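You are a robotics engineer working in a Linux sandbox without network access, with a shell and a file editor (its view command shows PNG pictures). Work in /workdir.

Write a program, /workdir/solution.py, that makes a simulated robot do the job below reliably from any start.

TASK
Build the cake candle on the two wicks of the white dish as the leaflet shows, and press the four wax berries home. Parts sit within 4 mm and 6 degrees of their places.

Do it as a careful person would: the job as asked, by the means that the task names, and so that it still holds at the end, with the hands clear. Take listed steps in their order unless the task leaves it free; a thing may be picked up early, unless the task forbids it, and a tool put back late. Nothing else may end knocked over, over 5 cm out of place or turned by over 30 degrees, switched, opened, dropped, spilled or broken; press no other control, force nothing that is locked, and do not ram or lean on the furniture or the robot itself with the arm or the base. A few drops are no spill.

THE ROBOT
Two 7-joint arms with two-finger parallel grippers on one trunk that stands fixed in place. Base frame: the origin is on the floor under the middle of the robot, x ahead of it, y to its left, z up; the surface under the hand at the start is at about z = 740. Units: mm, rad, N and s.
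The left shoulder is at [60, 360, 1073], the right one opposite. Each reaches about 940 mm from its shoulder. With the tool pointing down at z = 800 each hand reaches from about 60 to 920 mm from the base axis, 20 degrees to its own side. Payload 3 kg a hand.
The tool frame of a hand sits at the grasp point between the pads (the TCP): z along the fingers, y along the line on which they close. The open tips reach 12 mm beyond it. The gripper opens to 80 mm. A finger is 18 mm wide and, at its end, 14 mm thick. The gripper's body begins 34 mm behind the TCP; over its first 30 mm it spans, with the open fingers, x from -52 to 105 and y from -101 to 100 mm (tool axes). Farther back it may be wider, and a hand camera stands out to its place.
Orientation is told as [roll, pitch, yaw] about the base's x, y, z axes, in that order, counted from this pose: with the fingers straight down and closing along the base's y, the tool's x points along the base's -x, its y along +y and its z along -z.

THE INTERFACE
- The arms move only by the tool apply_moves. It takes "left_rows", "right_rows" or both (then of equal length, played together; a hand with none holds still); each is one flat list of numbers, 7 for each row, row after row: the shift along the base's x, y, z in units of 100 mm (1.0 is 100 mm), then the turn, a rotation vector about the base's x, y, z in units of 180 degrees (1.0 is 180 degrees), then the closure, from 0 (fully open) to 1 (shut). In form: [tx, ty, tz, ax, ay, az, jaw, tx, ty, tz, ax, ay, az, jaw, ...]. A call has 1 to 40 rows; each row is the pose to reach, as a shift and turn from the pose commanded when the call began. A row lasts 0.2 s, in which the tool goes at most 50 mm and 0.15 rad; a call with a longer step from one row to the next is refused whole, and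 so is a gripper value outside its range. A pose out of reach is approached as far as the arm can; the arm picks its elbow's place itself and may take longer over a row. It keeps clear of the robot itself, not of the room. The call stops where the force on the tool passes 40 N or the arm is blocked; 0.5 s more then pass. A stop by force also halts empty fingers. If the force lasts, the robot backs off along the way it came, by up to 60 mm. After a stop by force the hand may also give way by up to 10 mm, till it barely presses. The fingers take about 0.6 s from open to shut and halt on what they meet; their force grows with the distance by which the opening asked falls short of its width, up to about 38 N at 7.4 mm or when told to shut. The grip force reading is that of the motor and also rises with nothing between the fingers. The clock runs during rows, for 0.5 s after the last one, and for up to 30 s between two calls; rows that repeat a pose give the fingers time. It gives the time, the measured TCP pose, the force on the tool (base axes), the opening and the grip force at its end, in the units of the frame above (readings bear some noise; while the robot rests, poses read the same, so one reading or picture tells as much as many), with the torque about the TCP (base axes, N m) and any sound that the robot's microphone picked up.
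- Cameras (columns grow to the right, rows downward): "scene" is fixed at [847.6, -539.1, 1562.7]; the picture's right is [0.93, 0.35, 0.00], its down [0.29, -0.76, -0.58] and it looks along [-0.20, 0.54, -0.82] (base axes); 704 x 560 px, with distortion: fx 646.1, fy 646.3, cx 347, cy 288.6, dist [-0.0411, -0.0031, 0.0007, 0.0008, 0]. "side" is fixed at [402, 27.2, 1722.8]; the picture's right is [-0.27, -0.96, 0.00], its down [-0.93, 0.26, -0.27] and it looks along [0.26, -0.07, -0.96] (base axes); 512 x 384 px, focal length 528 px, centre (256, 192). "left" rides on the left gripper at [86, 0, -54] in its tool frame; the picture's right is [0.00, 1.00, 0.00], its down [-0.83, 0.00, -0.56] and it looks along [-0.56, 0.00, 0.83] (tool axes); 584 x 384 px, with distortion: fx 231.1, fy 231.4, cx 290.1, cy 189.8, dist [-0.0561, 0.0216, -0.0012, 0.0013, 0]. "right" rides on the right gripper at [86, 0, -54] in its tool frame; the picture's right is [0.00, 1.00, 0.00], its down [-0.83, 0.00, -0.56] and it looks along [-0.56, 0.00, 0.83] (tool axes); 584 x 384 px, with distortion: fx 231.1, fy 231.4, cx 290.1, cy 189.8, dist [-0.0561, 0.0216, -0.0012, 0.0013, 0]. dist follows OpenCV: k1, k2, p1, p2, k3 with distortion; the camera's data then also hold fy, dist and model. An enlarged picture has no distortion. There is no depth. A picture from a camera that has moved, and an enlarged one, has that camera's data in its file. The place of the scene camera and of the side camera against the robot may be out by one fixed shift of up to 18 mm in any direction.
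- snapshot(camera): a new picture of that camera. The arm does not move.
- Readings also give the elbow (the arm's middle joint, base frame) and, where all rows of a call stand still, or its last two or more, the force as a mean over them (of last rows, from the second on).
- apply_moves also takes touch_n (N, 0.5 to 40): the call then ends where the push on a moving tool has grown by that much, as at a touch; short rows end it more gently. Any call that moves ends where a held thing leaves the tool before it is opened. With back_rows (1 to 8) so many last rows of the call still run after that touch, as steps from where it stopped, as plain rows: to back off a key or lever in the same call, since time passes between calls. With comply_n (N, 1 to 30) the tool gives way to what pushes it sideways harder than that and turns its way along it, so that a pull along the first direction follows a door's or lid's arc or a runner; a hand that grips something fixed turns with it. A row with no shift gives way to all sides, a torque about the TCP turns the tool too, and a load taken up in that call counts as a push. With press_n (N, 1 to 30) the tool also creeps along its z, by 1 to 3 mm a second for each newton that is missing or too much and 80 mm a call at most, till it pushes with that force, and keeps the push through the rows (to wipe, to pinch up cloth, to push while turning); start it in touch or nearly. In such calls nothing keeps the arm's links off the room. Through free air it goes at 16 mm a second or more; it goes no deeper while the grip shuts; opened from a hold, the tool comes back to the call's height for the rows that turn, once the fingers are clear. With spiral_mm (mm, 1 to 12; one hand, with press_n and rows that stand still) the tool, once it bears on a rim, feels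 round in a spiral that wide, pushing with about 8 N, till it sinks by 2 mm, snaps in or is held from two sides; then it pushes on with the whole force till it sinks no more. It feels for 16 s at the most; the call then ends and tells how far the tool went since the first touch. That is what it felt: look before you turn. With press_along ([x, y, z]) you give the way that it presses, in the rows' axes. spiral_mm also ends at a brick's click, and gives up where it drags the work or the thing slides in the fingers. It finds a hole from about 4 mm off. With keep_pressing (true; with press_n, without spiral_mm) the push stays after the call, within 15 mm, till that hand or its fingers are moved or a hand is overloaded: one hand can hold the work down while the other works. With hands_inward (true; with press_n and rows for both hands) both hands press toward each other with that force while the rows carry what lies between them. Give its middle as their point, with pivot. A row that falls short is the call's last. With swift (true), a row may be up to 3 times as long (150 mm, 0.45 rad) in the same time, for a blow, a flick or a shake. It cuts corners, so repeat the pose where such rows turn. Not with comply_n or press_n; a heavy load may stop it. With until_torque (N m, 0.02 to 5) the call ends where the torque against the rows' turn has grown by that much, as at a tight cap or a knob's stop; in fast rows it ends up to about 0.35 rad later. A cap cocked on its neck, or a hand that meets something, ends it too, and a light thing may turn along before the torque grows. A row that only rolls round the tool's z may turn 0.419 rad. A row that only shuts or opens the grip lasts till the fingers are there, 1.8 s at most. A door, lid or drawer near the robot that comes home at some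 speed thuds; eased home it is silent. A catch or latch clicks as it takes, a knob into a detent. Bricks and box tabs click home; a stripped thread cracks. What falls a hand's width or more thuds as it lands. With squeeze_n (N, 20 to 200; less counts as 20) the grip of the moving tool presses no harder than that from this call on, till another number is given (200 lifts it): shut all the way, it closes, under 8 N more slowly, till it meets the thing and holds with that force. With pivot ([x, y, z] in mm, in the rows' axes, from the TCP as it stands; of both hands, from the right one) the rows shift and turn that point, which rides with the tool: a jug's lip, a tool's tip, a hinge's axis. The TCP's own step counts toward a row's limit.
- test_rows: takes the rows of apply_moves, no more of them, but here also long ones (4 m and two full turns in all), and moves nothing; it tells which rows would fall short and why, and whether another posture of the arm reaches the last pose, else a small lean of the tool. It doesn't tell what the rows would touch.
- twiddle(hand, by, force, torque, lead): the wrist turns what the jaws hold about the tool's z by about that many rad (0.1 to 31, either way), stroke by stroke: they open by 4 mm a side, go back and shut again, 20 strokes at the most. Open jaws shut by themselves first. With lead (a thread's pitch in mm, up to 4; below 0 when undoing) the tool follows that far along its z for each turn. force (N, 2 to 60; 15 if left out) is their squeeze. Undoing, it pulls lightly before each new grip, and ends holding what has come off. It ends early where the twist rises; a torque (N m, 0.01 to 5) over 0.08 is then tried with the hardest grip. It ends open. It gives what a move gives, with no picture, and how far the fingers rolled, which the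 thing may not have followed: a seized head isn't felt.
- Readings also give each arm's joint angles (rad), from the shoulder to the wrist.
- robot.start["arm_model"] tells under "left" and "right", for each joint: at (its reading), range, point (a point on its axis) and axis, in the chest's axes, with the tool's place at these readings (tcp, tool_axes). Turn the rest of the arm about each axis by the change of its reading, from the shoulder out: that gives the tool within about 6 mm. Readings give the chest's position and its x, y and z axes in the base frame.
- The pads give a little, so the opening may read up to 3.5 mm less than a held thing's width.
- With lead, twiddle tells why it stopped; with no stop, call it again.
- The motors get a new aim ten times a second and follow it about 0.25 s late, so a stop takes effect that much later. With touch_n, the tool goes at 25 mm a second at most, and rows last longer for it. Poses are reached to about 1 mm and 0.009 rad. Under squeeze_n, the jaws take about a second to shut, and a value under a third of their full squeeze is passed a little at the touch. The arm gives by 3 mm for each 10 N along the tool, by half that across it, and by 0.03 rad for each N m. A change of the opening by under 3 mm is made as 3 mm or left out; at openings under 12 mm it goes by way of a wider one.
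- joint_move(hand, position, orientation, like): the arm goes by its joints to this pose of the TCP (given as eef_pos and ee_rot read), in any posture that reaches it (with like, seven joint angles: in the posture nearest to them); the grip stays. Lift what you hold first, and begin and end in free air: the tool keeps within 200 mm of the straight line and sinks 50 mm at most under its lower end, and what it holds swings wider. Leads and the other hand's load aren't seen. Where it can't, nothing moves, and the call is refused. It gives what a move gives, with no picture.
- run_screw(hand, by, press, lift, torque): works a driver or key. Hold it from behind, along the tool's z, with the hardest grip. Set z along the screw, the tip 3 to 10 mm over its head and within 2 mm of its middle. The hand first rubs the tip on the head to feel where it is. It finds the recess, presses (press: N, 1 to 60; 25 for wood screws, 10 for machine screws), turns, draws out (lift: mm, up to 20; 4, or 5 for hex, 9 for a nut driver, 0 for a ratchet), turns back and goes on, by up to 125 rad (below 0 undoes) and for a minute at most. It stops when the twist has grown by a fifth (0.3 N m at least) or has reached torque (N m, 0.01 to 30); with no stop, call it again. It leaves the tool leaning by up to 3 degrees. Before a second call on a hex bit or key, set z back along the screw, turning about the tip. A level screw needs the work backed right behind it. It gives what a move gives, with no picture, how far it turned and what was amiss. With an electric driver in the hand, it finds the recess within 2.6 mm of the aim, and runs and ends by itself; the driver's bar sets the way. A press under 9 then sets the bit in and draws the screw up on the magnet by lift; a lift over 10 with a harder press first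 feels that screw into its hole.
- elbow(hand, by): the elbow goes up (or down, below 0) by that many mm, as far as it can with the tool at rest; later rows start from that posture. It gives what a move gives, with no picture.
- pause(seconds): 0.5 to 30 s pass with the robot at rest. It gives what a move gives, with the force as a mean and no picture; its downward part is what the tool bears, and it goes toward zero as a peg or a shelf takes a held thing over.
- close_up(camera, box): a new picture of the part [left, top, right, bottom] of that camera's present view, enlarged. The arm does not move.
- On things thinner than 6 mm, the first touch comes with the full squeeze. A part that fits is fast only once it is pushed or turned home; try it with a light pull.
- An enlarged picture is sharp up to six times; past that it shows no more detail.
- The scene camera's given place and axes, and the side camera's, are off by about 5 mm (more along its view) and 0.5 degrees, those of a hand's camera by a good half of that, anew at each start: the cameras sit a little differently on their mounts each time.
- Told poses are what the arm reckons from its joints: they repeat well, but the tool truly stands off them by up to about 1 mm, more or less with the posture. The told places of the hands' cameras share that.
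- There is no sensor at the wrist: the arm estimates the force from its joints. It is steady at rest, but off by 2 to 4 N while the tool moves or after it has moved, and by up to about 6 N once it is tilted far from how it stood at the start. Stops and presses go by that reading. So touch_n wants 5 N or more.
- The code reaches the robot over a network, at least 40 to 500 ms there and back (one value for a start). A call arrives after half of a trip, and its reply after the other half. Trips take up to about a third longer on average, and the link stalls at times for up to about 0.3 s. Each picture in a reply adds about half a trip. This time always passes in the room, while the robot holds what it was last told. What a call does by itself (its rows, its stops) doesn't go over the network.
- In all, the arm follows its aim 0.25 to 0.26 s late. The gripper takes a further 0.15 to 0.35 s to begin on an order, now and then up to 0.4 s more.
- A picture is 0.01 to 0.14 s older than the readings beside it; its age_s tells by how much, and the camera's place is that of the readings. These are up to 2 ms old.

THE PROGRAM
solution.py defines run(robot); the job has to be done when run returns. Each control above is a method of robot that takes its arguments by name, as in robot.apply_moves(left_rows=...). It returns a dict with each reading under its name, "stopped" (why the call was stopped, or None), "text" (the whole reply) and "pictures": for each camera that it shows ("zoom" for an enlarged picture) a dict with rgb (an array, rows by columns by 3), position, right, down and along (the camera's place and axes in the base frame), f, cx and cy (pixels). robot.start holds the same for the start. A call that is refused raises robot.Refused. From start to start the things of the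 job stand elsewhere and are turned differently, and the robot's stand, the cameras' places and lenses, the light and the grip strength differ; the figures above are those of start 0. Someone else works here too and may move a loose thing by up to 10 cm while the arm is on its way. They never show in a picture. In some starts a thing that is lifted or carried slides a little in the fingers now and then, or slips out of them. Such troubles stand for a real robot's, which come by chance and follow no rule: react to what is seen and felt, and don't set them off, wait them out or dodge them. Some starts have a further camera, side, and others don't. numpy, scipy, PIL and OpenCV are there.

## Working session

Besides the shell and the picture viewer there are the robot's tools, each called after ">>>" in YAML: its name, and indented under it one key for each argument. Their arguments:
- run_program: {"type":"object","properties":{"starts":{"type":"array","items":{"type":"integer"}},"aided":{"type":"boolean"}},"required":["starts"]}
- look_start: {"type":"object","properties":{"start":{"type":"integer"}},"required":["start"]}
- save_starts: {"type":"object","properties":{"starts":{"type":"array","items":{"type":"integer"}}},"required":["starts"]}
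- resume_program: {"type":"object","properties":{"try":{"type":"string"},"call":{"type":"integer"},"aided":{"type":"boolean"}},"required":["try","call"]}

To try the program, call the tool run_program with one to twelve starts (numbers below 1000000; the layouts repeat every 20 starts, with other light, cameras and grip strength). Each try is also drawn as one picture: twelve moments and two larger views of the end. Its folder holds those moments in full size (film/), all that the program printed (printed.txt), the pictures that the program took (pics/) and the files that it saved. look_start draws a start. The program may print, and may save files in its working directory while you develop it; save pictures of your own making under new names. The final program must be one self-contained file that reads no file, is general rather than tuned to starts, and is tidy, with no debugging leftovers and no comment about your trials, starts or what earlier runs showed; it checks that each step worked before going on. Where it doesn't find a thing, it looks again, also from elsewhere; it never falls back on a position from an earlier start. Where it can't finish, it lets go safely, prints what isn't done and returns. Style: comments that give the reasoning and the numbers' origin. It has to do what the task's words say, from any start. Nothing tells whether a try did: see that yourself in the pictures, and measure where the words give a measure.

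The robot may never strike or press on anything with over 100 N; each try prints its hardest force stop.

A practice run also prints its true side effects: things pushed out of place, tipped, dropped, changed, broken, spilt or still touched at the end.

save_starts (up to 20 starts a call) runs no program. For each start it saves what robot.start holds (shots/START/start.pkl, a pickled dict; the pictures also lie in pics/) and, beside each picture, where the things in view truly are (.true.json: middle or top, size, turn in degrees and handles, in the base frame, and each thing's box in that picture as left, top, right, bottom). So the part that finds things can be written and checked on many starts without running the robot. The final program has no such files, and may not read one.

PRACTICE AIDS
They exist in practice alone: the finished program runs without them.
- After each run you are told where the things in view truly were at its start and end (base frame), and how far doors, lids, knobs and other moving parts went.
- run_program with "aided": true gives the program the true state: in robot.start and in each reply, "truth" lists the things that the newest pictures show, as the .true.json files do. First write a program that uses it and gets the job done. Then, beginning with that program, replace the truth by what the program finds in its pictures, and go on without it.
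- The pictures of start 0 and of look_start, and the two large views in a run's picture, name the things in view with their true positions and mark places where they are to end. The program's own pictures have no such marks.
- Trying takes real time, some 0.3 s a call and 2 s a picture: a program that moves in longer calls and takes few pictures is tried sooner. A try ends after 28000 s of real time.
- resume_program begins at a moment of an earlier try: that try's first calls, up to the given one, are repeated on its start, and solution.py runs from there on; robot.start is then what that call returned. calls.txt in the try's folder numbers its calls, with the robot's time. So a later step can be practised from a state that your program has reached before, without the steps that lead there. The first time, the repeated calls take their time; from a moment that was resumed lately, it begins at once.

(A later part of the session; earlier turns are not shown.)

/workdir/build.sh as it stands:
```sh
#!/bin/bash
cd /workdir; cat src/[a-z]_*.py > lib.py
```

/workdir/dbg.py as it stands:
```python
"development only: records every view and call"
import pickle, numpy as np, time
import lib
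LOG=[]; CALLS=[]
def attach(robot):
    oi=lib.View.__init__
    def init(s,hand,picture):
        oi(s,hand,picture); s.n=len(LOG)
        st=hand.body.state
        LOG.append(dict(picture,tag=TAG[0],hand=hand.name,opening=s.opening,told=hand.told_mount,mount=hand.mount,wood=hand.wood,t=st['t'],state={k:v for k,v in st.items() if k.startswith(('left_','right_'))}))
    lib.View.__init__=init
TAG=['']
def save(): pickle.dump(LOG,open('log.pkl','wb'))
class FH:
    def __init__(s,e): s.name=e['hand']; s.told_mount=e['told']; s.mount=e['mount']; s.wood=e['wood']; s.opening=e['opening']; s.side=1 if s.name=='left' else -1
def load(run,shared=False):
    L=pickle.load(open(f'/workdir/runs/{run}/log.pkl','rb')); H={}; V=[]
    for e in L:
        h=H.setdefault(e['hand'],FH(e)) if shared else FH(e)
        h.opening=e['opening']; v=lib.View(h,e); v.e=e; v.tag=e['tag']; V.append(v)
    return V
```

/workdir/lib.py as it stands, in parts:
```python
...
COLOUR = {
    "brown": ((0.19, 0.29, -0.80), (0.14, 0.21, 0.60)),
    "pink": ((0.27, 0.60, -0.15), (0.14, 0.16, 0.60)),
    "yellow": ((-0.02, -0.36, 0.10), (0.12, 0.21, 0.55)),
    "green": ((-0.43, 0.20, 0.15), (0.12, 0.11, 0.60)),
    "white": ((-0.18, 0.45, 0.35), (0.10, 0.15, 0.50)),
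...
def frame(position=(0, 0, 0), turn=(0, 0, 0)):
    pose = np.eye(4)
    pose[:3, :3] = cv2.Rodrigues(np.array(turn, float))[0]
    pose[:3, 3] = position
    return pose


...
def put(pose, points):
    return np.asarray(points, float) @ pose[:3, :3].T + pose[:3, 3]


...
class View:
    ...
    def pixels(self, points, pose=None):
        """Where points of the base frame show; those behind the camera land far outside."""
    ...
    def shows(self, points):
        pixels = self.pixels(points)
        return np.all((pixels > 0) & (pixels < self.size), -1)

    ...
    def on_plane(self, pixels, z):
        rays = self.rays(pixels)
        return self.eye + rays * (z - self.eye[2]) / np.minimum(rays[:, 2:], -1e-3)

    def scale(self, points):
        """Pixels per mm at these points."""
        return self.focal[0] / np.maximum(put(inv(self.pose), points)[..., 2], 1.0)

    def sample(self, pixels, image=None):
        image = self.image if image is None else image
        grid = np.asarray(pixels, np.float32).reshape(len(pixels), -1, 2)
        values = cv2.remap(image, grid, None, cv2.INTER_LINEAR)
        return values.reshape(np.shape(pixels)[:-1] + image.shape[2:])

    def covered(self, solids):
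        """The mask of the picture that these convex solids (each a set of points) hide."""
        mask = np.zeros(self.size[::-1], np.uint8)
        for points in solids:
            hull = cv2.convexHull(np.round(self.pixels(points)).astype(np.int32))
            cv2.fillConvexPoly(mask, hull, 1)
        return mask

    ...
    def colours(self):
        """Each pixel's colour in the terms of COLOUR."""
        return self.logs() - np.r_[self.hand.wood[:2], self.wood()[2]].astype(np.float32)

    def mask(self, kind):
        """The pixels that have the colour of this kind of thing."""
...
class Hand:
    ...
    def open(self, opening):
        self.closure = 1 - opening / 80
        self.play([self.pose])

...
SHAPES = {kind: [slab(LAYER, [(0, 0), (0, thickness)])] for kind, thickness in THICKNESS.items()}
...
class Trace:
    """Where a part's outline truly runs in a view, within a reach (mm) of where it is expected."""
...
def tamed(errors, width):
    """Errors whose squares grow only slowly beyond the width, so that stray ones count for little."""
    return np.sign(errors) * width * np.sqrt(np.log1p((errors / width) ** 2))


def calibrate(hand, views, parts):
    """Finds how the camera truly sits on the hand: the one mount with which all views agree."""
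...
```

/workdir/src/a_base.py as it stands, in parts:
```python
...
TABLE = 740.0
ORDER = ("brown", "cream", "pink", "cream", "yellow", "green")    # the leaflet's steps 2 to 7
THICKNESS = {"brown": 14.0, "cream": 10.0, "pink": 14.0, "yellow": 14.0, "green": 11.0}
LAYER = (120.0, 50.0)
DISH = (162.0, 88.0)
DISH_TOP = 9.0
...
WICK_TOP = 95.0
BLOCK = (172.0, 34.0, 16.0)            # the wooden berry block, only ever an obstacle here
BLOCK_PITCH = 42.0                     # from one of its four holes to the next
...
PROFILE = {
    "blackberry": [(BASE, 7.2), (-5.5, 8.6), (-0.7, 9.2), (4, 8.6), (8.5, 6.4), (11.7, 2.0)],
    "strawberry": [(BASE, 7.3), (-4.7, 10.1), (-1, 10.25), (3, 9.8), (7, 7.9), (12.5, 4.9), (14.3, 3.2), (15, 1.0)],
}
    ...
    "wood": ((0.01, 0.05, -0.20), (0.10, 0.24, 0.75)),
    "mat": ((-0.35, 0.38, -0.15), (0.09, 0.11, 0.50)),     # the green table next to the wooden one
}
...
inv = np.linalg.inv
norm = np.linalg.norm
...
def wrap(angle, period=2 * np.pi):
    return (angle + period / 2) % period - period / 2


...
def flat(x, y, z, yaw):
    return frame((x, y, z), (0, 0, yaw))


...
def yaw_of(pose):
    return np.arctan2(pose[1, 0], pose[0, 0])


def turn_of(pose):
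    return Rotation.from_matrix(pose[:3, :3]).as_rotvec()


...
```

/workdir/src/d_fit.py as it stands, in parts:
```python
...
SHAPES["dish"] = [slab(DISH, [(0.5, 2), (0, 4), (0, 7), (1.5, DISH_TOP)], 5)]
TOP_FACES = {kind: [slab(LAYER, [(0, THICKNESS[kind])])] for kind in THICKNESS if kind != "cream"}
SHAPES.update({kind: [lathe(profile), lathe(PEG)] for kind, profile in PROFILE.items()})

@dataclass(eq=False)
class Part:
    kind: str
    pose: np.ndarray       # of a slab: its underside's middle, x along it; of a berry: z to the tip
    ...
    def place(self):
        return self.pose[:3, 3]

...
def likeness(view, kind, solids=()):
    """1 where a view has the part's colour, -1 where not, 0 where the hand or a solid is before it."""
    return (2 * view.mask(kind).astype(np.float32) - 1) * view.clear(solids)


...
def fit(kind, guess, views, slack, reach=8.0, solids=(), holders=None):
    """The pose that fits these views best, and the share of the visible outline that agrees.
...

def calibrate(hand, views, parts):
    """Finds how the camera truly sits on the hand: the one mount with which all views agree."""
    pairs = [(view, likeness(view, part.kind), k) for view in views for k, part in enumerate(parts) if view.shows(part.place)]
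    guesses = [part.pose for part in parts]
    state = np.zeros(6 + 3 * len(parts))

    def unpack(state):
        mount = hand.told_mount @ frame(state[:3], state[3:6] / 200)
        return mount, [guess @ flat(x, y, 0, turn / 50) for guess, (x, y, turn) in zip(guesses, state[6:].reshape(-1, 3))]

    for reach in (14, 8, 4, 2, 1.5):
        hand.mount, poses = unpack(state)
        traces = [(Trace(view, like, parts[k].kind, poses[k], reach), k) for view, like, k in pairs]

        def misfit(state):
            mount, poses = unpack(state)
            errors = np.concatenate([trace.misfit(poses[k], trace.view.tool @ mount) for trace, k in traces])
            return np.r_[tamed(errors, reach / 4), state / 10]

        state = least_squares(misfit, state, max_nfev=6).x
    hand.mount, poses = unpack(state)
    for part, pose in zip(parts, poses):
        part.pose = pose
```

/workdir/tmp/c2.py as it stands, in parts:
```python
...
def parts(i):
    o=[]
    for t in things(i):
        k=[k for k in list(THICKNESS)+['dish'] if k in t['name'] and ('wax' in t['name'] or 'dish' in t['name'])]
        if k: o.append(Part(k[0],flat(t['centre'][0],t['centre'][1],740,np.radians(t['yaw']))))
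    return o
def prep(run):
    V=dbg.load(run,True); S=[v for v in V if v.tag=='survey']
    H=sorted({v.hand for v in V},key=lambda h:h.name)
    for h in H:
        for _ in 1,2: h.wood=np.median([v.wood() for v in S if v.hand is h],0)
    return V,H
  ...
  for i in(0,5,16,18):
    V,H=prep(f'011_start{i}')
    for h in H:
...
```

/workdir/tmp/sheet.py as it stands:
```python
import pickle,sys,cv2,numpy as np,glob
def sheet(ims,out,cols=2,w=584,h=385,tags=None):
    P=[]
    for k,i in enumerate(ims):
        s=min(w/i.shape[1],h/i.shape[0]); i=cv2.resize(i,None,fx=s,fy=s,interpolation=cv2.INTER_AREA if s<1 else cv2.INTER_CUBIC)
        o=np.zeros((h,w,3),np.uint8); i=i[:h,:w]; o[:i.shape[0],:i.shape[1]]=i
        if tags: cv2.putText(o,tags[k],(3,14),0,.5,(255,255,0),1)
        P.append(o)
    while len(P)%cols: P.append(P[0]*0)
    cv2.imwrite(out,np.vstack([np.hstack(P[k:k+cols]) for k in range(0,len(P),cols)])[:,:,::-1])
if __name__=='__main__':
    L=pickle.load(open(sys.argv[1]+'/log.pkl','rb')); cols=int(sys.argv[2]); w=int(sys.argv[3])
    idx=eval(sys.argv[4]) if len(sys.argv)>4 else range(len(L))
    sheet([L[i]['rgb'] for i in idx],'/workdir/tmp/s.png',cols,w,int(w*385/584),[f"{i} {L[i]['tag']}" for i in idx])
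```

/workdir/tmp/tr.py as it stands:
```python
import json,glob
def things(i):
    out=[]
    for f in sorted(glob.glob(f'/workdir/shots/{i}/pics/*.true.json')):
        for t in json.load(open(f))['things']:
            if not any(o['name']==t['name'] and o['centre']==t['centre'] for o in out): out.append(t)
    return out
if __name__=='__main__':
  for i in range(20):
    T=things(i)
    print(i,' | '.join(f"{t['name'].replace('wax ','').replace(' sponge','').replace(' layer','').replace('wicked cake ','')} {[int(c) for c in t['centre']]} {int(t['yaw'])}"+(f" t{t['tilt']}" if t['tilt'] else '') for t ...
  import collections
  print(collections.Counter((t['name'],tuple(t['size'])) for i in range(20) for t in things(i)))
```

View /workdir/tmp/s.png

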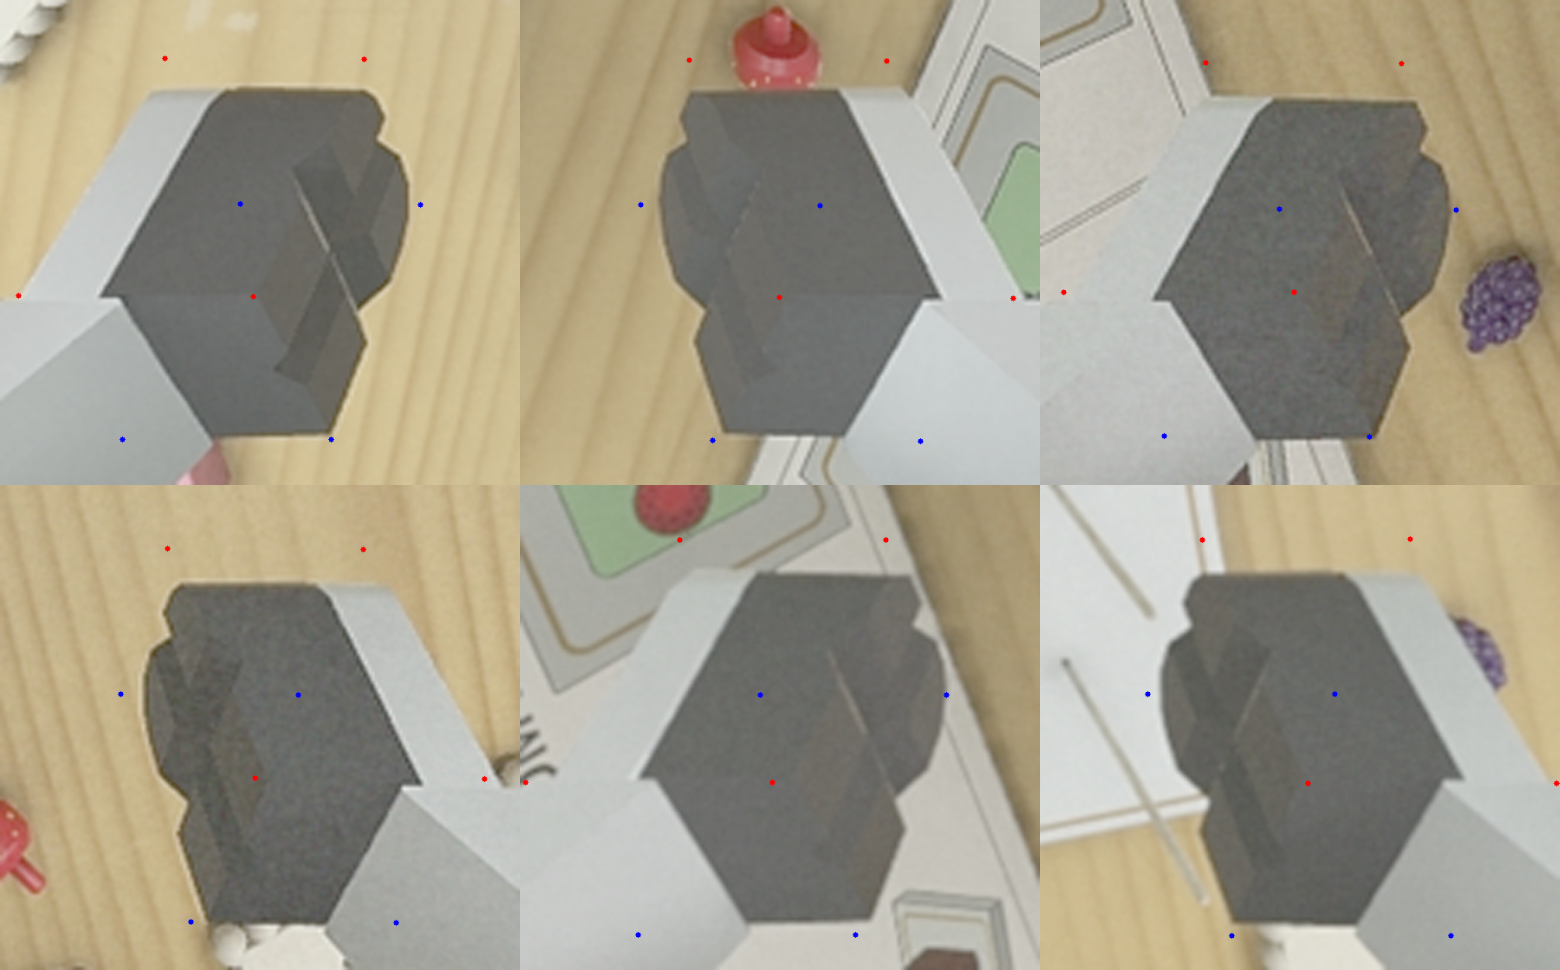

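```bash
cd /workdir; cat > tmp/c5.py <<'EOF'
from c2 import *
import lib
D=[]
for i in(0,5,16,18):
    V,H=prep(f'011_start{i}')
    for h in H:
        W=[v for v in V if v.hand is h and v.tag]; calibrate(h,W,parts(i)); D+=[(v,len(D)) for v in W if v.tag in('survey',)]
        v=W[0]; print(v.sample(v.pixels(put(v.tool,[[9,45,3],[0,45,-6],[0,40,9]])),v.colours).round(2).tolist())
COLOUR['pad']=((-.18,.45,-1.6),(.25,.3,.85))
def pad(p):
    w,z0,z1,r,t,i0=p; a=np.linspace(0,np.pi/2,4)
    return np.array([[s*x,y,z] for s in(1,-1) for y in(i0,i0+t) for x,z in[(w,z0),*zip(w-r+r*np.cos(a),z1-r+r*np.sin(a))]])
def pads(v): return [v.tool@frame((0,s*v.opening/2,0),(0,0,0 if s>0 else np.pi)) for s in(1,-1)]
def run(p,reach):
    SHAPES['pad']=[pad(p)]; return [[Trace(v,2*v.mask('pad').astype(np.float32)-1,'pad',T,reach) for T in pads(v)] for v,_ in D]
p=np.array([9,-6,12,3,8,0.])
for reach in(3,2,1):
    TR=run(p,reach)
    def res(q):
        o=[]
        for (v,_),ts in zip(D,TR):
            for t,T in zip(ts,pads(v)):
                hull=cv2.convexHull(v.pixels(put(T,pad(q))).astype(np.float32))
                o+=[cv2.pointPolygonTest(hull,tuple(x),True)/2.2 for x in t.pixels]
        return np.r_[tamed(np.array(o),.3),(q-[9,-6,12,3,8,0])*[1,1,10,.1,.1,1]]
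    p=least_squares(res,p,diff_step=1e-2,x_scale=1).x; print(p)
import matplotlib; matplotlib.use('Agg')
EOF
cd tmp; python c5.py 2>&1 | tail -14
```

```text
[[-0.20000000298023224, 0.4300000071525574, -1.090000033378601], [-0.2199999988079071, 0.4399999976158142, -1.0299999713897705], [-0.12999999523162842, 0.28999999165534973, -1.340000033378601]]
[[-0.1899999976158142, 0.46000000834465027, -1.090000033378601], [-0.1899999976158142, 0.46000000834465027, -1.0499999523162842], [-0.05000000074505806, 0.019999999552965164, -1.1399999856948853]]
[[-0.17000000178813934, 0.4699999988079071, -1.0], [-0.20999999344348907, 0.46000000834465027, -1.0], [-0.11999999731779099, 0.27000001072883606, -1.3300000429153442]]
[[-0.17000000178813934, 0.4300000071525574, -1.0700000524520874], [-0.20000000298023224, 0.4399999976158142, -1.0700000524520874], [-0.23000000417232513, 0.36000001430511475, -1.3700000047683716]]
[[-0.18000000715255737, 0.4399999976158142, -0.9399999976158142], [-0.20999999344348907, 0.44999998807907104, -0.9700000286102295], [-0.10999999940395355, 0.23000000417232513, -1.2300000190734863]]
[[-0.1599999964237213, 0.4300000071525574, -1.0299999713897705], [-0.20000000298023224, 0.44999998807907104, -1.0700000524520874], [-0.2199999988079071, 0.3499999940395355, -1.4199999570846558]]
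[ 9.45 -5.24 12.05  5.89  8.81  0.61]
[ 9.45 -5.28 12.03  5.79  8.78  0.62]
[ 9.45 -5.28 12.03  5.79  8.78  0.62]
Traceback (most recent call last):
  File "/workdir/tmp/c5.py", line 27, in <module>
    import matplotlib; matplotlib.use('Agg')
    ^^^^^^^^^^^^^^^^^
ModuleNotFoundError: No module named 'matplotlib'
```

```bash
cd /workdir; python - <<'EOF'
s=open('/workdir/src/a_base.py').read()
s=s.replace('''    "mat": (''','''    "pad": ((-0.18, 0.40, -1.55), (0.22, 0.30, 0.85)),       # the black finger pads
    "mat": (''')
open('/workdir/src/a_base.py','w').write(s)
s=open('/workdir/src/d_fit.py').read()
s=s.replace('''

@dataclass(eq=False)''','''# A finger pad's outline as its own camera sees it, from the middle of its gripping face.
SHAPES["pad"] = [np.array([[side * x, y, z] for side in (1, -1) for y in (0.6, 9.4)
                           for x, z in ((9.45, -5.3), (9.45, 6.2), (8.7, 9.1), (6.55, 11.25), (3.65, 12))])]


@dataclass(eq=False)''')
a=s.index('def calibrate(')
s=s[:a]+'''def calibrate(hand, views, parts):
    """Finds how the camera truly sits on the hand, and with that where these flat parts lie.

    It is the one mount with which all views agree on the parts and show the pads in their places.
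    """
    sightings = [(view, likeness(view, part.kind), k) for view in views for k, part in enumerate(parts) if view.shows(part.place)]
    pads = [(view, 2 * view.mask("pad").astype(np.float32) - 1, view.tool @ flat(0, 0, 0, turn) @ frame((0, view.opening / 2, 0)))
            for view in views for turn in (0, np.pi)]
    state = np.zeros(6 + 3 * len(parts))

    def unpack(state):
        mount = hand.told_mount @ frame(state[:3], state[3:6] / 200)
        return mount, [part.pose @ flat(x, y, 0, turn / 50) for part, (x, y, turn) in zip(parts, state[6:].reshape(-1, 3))]

    for reach in (12, 8, 4, 2, 1.5):
        hand.mount, poses = unpack(state)
        traces = [(Trace(view, like, parts[k].kind, poses[k], reach), k) for view, like, k in sightings]
        pad_traces = [(Trace(view, like, "pad", pose, reach * 0.7), pose) for view, like, pose in pads]

        def misfit(state):
            mount, poses = unpack(state)
            errors = [trace.misfit(poses[k], trace.view.tool @ mount) for trace, k in traces]
            errors += [2 * trace.misfit(pose, trace.view.tool @ mount) for trace, pose in pad_traces]
            return np.r_[tamed(np.concatenate(errors), reach / 4), state / 10]

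        state = least_squares(misfit, state, max_nfev=6).x
    hand.mount, poses = unpack(state)
    for part, pose in zip(parts, poses):
        part.pose = pose
'''
open('/workdir/src/d_fit.py','w').write(s)
EOF
cat > src/e_find.py <<'EOF'
# ---------------------------------------------------------------------------------------------
# Finding: the views vote on a map of the table
# ---------------------------------------------------------------------------------------------
CELL = 3.0
MAP_CORNER = np.array([270.0, -510.0])      # the map covers what the hands can reach
GRID = np.stack(np.meshgrid(np.arange(260), np.arange(340), indexing="ij"), -1) * CELL + MAP_CORNER


def votes(views, images, z):
    """For each cell of the map at this height, the mean of what the images (1, -1, 0) say."""
    points = np.dstack([GRID, np.full(GRID.shape[:2], z)])
    said = np.array([view.sample(view.pixels(points), image) for view, image in zip(views, images)])
    return said.sum(0) / np.maximum(np.abs(said).sum(0), 1)


def footprint(part, margin=0.0):
    """The map's cells under a part."""
    mask = np.zeros(GRID.shape[:2], np.uint8)
    cells = np.round((np.vstack(part.solids(margin))[:, :2] - MAP_CORNER) / CELL).astype(np.int32)
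    return cv2.fillConvexPoly(mask, cv2.convexHull(cells[:, ::-1].copy()), 1) > 0


def best_rectangle(said, size):
    """The pose of the rectangle that is fullest and has least round it, and a score up to 1.5."""
    offsets = np.stack(np.meshgrid(*[np.arange(-36, 37) * CELL] * 2, indexing="ij"), -1)
    best = (-np.inf, None)
    for yaw in np.radians(np.arange(0, 180, 4)):
        outside = np.max(np.abs(offsets @ flat(0, 0, 0, yaw)[:2, :2]) - np.array(size) / 2, -1)
        inner, ring = outside < -1, (outside > 2) & (outside < 12)
        scores = cv2.filter2D(said, -1, inner / inner.sum() - 0.5 * ring / ring.sum(), borderType=cv2.BORDER_CONSTANT)
        cell = np.unravel_index(np.argmax(scores), scores.shape)
        if scores[cell] > best[0]:
            best = (scores[cell], flat(*GRID[cell], TABLE, yaw))
    return best


def find_slab(views, kind, barred, neutral=()):
    """A layer or the dish outside the barred cells, or None. Neutral colours count neither way."""
    images = [likeness(view, kind) for view in views]
    for (view, image), colour in product(zip(views, images), neutral):
        image[view.mask(colour)] = 0
    size, top = (DISH, DISH_TOP) if kind == "dish" else (LAYER, THICKNESS[kind])
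    score, pose = best_rectangle(np.where(barred, -0.3, votes(views, images, TABLE + top)), size)
    return Part(kind, pose) if score > (0.45 if neutral else 0.8) else None


def berry_spots(view, kind):
    """The pixels in the middle of the blobs that have a berry's colour and about its size."""
    mask = cv2.morphologyEx(view.mask(kind).astype(np.uint8), cv2.MORPH_CLOSE, np.ones((3, 3)))
    count, _, stats, middles = cv2.connectedComponentsWithStats(mask)
    if count < 2:
        return np.zeros((0, 2))
    # A berry shows about 300 square mm; the margins allow for slant and for a berry on the cake.
    area = stats[1:, cv2.CC_STAT_AREA] / view.scale(view.on_plane(middles[1:], TABLE + 10)) ** 2
    return middles[1:][(area > 70) & (area < 1100)]


def find_berries(views, kind):
    """Where the rays to blobs of this colour cross, as points in the order of their support."""
    rays = [(view, view.rays(spots)) for view in views if len(spots := berry_spots(view, kind))]
    clear = {view: view.clear() for view in views}
    found = []
    for (one, these), (two, those) in combinations(rays, 2):
        for this, that in product(these, those):
            lengths = np.linalg.lstsq(np.c_[this, -that], two.eye - one.eye, rcond=None)[0]
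            ends = one.eye + lengths[0] * this, two.eye + lengths[1] * that
            point = np.mean(ends, 0)
            if this @ that > 0.98 or norm(ends[0] - ends[1]) > 6 or not TABLE + 2 < point[2] < TABLE + WICK_TOP + 10:
                continue
            misses = np.array([norm(np.cross(point - view.eye, directions), axis=1).min() for view, directions in rays])
            seeing = sum(view.sample(view.pixels(point[None]), clear[view])[0] for view in views)
            if np.count_nonzero(misses < 7) > 0.55 * seeing:
                found.append((np.sum(np.maximum(7 - misses, 0)), point))
    points = []
    for _, point in sorted(found, key=lambda entry: -entry[0]):
        if all(norm(point - other) > 15 for other in points):
            points.append(point)
    return points


def lying_berry(views, kind, point):
    """The berry at this point: tries it in all directions, then fits the one that covers most."""
    likes = [likeness(view, kind) for view in views]

    def cover(pose):
        return sum(like[view.covered(Part(kind, pose).solids()) > 0].sum() / view.scale(point) ** 2 for view, like in zip(views, likes))

    guesses = [flat(*point, heading) @ frame(turn=(0, tilt, 0))
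               for heading in np.radians(np.arange(0, 360, 20)) for tilt in np.radians([15, 55, 87, 114, 160])]
    fits = [fit(kind, guess, views, (4, 4, 4, 0.4, 0.4, 0), reach=5) for guess in sorted(guesses, key=cover)[-3:]]
    return max(fits, key=lambda found: cover(found[0]))


def table_images(views, parts):
    """1 where a view shows bare table or one of the parts, -1 where it shows something else."""
    solids = [solid for part in parts for solid in part.solids(5)]
    return [(2 * (view.mask("wood") | view.mask("mat") | view.covered(solids)).astype(np.float32) - 1) * view.clear() for view in views]


def table_ends(views):
    """The x of the table's near edge and that of the leaflets' feet, which stand in one line."""
    bare = votes(views, table_images(views, []), TABLE)[:, np.abs(GRID[0, :, 1]) < 300]
    total = np.cumsum(bare + 0.3, axis=0)
    near, far = GRID[np.argmin(total[:100], 0), 0, 0], GRID[np.argmax(np.cumsum(bare[150:], axis=0), 0) + 150, 0, 0]
    return np.median(near), np.percentile(far, 25)


def find_blocks(views):
    """The berry block has the table's colour, so it is known by its row of four dark holes."""
    images = []
    for view in views:
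        green = view.colours[..., 2]
        dark = cv2.morphologyEx(green, cv2.MORPH_BLACKHAT, np.ones((9, 9))) > 0.3
        images.append((2 * cv2.dilate(dark.astype(np.float32), np.ones((3, 3))) - 1) * view.clear())
    labels, count = ndimage.label(votes(views, images, TABLE + BLOCK[2]) > 0)
    holes = np.array([GRID[labels == k].mean(0) for k in range(1, count + 1) if np.count_nonzero(labels == k) < 25])
    blocks = []
    for a, b in combinations(holes, 2):
        if abs(norm(b - a) - 3 * BLOCK_PITCH) < 4 and all(norm(holes - a - (b - a) * k / 3, axis=1).min() < 3.5 for k in (1, 2)):
            blocks.append(Part("block", flat(*(a + b) / 2, TABLE, np.arctan2(*(b - a)[::-1]))))
    return blocks


def find_clutter(views, parts, near, foot):
    """A height map of the other things: the room that nearly no view sees the table through."""
    images = table_images(views, parts)
    for view, image in zip(views, images):
        rows, columns = np.nonzero(image < 0)
        ahead = view.on_plane(np.c_[columns, rows], TABLE)[:, 0]
        image[rows, columns] *= (ahead > near + 6) & (ahead < foot - 6)       # floor and leaflets don't count
    heights = np.zeros(GRID.shape[:2])
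    for height in np.arange(6, 64, 8):                                        # the tape gun is 58 high
        solid = ndimage.binary_opening(votes(views, images, TABLE + height) < -0.6, np.ones((3, 3)))
        heights[solid] = height + 6
    return heights
EOF
sed -i 's|^TOP_FACES = |SHAPES["block"] = [slab(BLOCK[:2], [(0, 0), (0, BLOCK[2])])]\nTOP_FACES = |' src/d_fit.py
./build.sh
cat > tmp/c6.py <<'EOF'
from c2 import *
from sheet import sheet
ims=[]
for i in(0,5,16,18):
    V,H=prep(f'011_start{i}'); S=[v for v in V if v.tag=='survey']; t=time.time()
    near,foot=table_ends(S); barred=GRID[...,0]>foot-5; P=[]
    for k in('dish',)+ORDER:
        p=find_slab(S,k,barred); P.append(p); barred=barred|footprint(p,3)
    T=parts(i)
    def err(): return [min((round(norm(p.place-q.place),1),round(np.degrees(wrap(yaw_of(p.pose)-yaw_of(q.pose),np.pi)),1)) for q in T if q.kind==p.kind) for p in P]
    print(i,near,foot,np.array(err()).T.tolist(),round(time.time()-t,1))
    for h in H:
        calibrate(h,[v for v in S if v.hand is h],P); print('  ',inv(h.mount)[:3,3],np.degrees(turn_of(inv(h.told_mount)@h.mount)),np.array(err())[:,0])
    B=[]
    for k in PROFILE:
        f=[p for p in find_berries(S,k) if p[0]<foot]; print('  ',k,np.round(f).tolist(),[t['centre'] for t in things(i) if k in t['name']]); B+=[Part(k,frame(p)) for p in f[:2]]
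    K=find_blocks(S); print('  ',[(p.place.round().tolist(),round(np.degrees(yaw_of(p.pose)))) for p in K],round(time.time()-t,1))
    near,foot=table_ends(S); C=find_clutter(S,P+B,near,foot); print('  ',near,foot,round(time.time()-t,1))
    im=np.dstack([C*3.9]*3).astype(np.uint8)
    for p in P+B+K: im[footprint(p)]+=np.array((0,90,0),np.uint8)
    im[np.abs(GRID[...,0]-foot)<2]=im[np.abs(GRID[...,0]-near)<2]=(255,0,0)
    ims.append(im[::-1,::-1])
sheet(ims,'/workdir/tmp/s.png',2,680,520)
EOF
cd tmp; python c6.py
```

```text
0 393.0 870.0 [[6.3, 8.5, 2.2, 5.0, 4.5, 6.0, 3.2], [-2.0, 0.0, -6.0, 3.0, 2.0, 1.0, 0.0]] 2.5
   [-3.73 43.54 91.06] [-0.15  0.23 -0.28] [1.8 1.6 2.2 1.8 2.4 1.6 2.5]
   [  0.83  40.54 102.3 ] [-0.04  0.08  0.05] [0.4 1.7 0.9 1.2 1.2 2.2 1.3]
   blackberry [[775.0, 61.0, 751.0], [771.0, -213.0, 751.0]] [[775.0, 60.0, 749.0], [770.0, -212.0, 749.0]]
   strawberry [[830.0, 7.0, 752.0], [836.0, -196.0, 753.0]] [[831.0, 9.0, 750.0], [838.0, -196.0, 750.0]]
   [] 6.4
   399.0 873.0 7.1
5 399.0 879.0 [[1.4, 2.8, 3.2, 3.2, 1.4, 3.0, 1.4], [-2.0, -2.0, 0.0, 5.0, 2.0, -2.0, 1.0]] 2.3
   [-0.84 44.51 96.07] [ 0.06  0.02 -0.2 ] [0.5 0.3 1.1 1.2 1.3 0.2 0.6]
   [-3.3  42.53 92.51] [-0.1   0.24 -0.32] [1.6 2.1 1.  1.2 5.2 0.5 1.1]
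   blackberry [[711.0, 130.0, 751.0], [819.0, 60.0, 751.0]] [[821.0, 61.0, 749.0], [711.0, 131.0, 749.0]]
   strawberry [[621.0, 130.0, 753.0], [444.0, 81.0, 752.0], [841.0, -118.0, 828.0]] [[444.0, 82.0, 750.0], [621.0, 130.0, 750.0]]
   [([740.0, -57.0, 740.0], 90)] 6.3
   399.0 876.0 6.9
16 351.0 804.0 [[0.0, 2.8, 1.4, 1.0, 1.0, 1.0, 2.2], [1.0, 0.0, 4.0, 3.0, 0.0, -4.0, 0.0]] 2.2
   [ 0.56 39.53 93.76] [ 0.02 -0.07  0.  ] [2.  0.6 2.1 1.3 2.3 0.9 1.4]
   [-2.87 40.18 92.68] [-0.09  0.21 -0.14] [3.6 2.2 4.3 2.  3.2 3.  2.5]
   blackberry [[764.0, -38.0, 750.0], [534.0, -101.0, 759.0]] [[766.0, -39.0, 749.0], [534.0, -99.0, 759.0]]
   strawberry [[625.0, -72.0, 752.0], [584.0, 91.0, 752.0]] [[584.0, 91.0, 750.0], [627.0, -72.0, 750.0]]
   [] 5.9
   348.0 804.0 6.6
18 342.0 825.0 [[1.0, 3.0, 4.0, 2.0, 3.6, 3.6, 1.4], [0.0, 0.0, -1.0, 0.0, 5.0, 2.0, 1.0]] 2.5
   [-2.59 42.1  92.94] [-0.22  0.26 -0.02] [0.4 0.5 1.7 1.3 2.  0.5 0.3]
   [-0.9  39.61 88.52] [-0.48 -0.07 -0.12] [3.1 2.5 1.8 0.8 7.1 1.3 1.2]
   blackberry [[585.0, -79.0, 751.0], [493.0, 113.0, 750.0]] [[583.0, -78.0, 749.0], [492.0, 115.0, 749.0]]
   strawberry [[769.0, -21.0, 753.0], [396.0, -80.0, 754.0], [524.0, 346.0, 756.0]] [[394.0, -80.0, 750.0], [768.0, -22.0, 750.0]]
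   [] 6.4
   348.0 825.0 7.0
```

View /workdir/tmp/s.png

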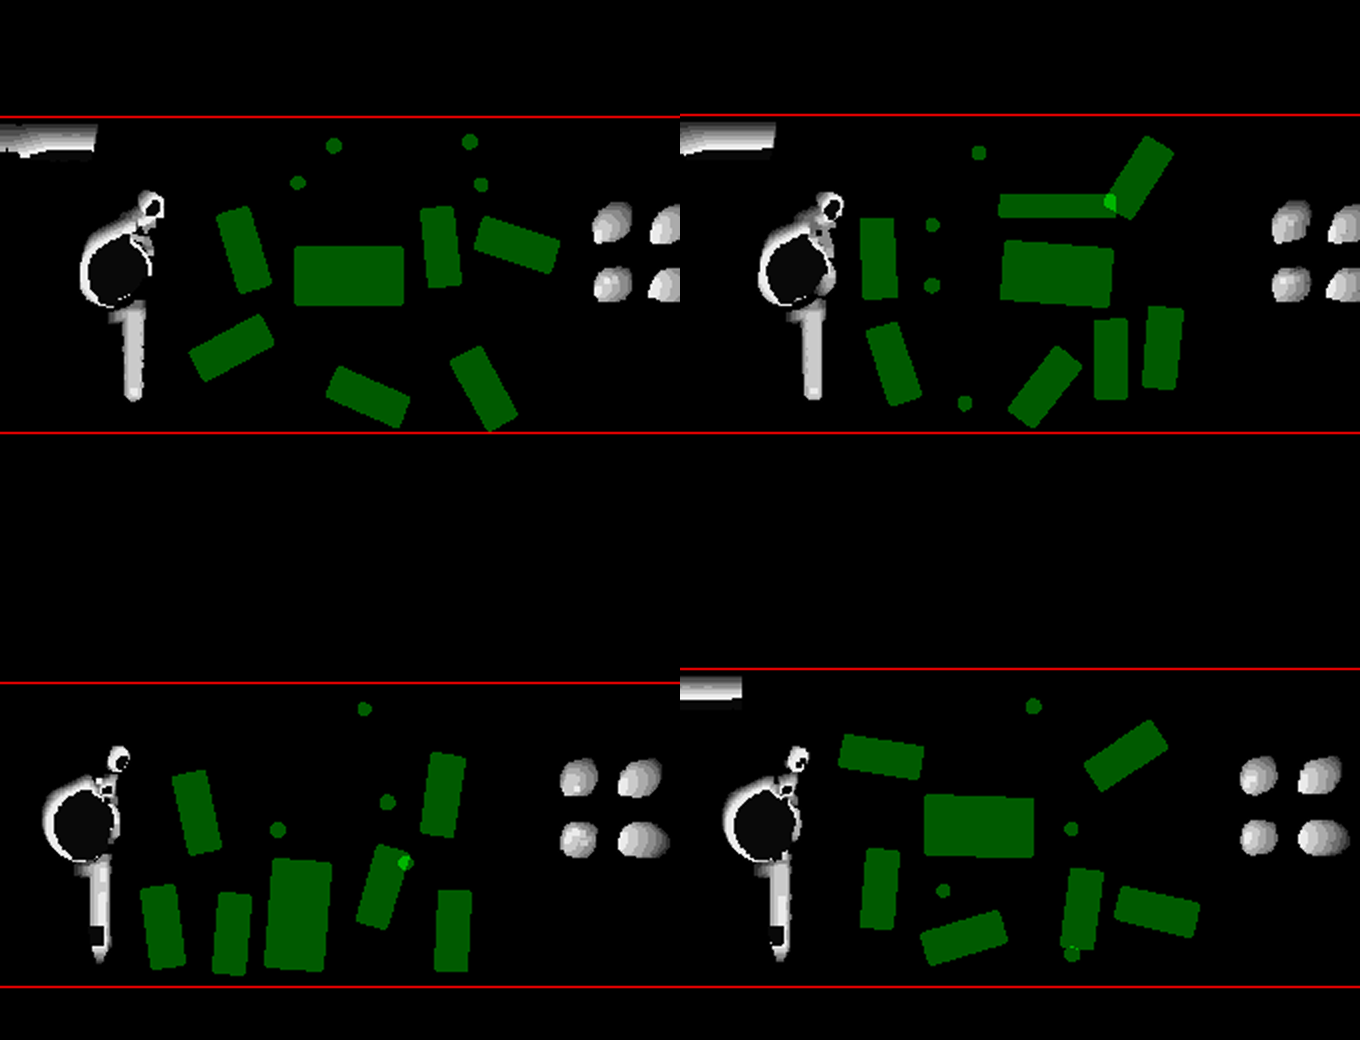

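```bash
cd /workdir; cat > tmp/c7.py <<'EOF'
from c2 import *
from sheet import sheet
ims=[]
for i in(0,5,16,18):
    V,H=prep(f'011_start{i}'); S=[v for v in V if v.tag=='survey']
    P=parts(i)
    for h in H: calibrate(h,[v for v in S if v.hand is h],P)
    images=[]
    for view in S:
        green = view.colours[..., 2]
        dark = cv2.morphologyEx(green, cv2.MORPH_BLACKHAT, np.ones((9, 9))) > 0.3
        images.append((2 * cv2.dilate(dark.astype(np.float32), np.ones((3, 3))) - 1) * view.clear())
    s=votes(S,images,756); ims.append(np.dstack([(s+1)*127]*3).astype(np.uint8)[::-1,::-1][60:160,90:250])
    pts=np.dstack([GRID,np.full(GRID.shape[:2],756)])
    c=np.array([np.where(v.sample(v.pixels(pts),v.clear())[...,None]>0,v.sample(v.pixels(pts),v.colours),np.nan) for v in S]); m=np.nan_to_num(np.nanmedian(c,0))
    ims.append(np.clip(m*[600,400,200]+128,0,255).astype(np.uint8)[::-1,::-1][60:160,90:250])
sheet(ims,'/workdir/tmp/s.png',4,480,300)
EOF
cd tmp; python c7.py 2>/dev/null
```

```text
(no output)
```

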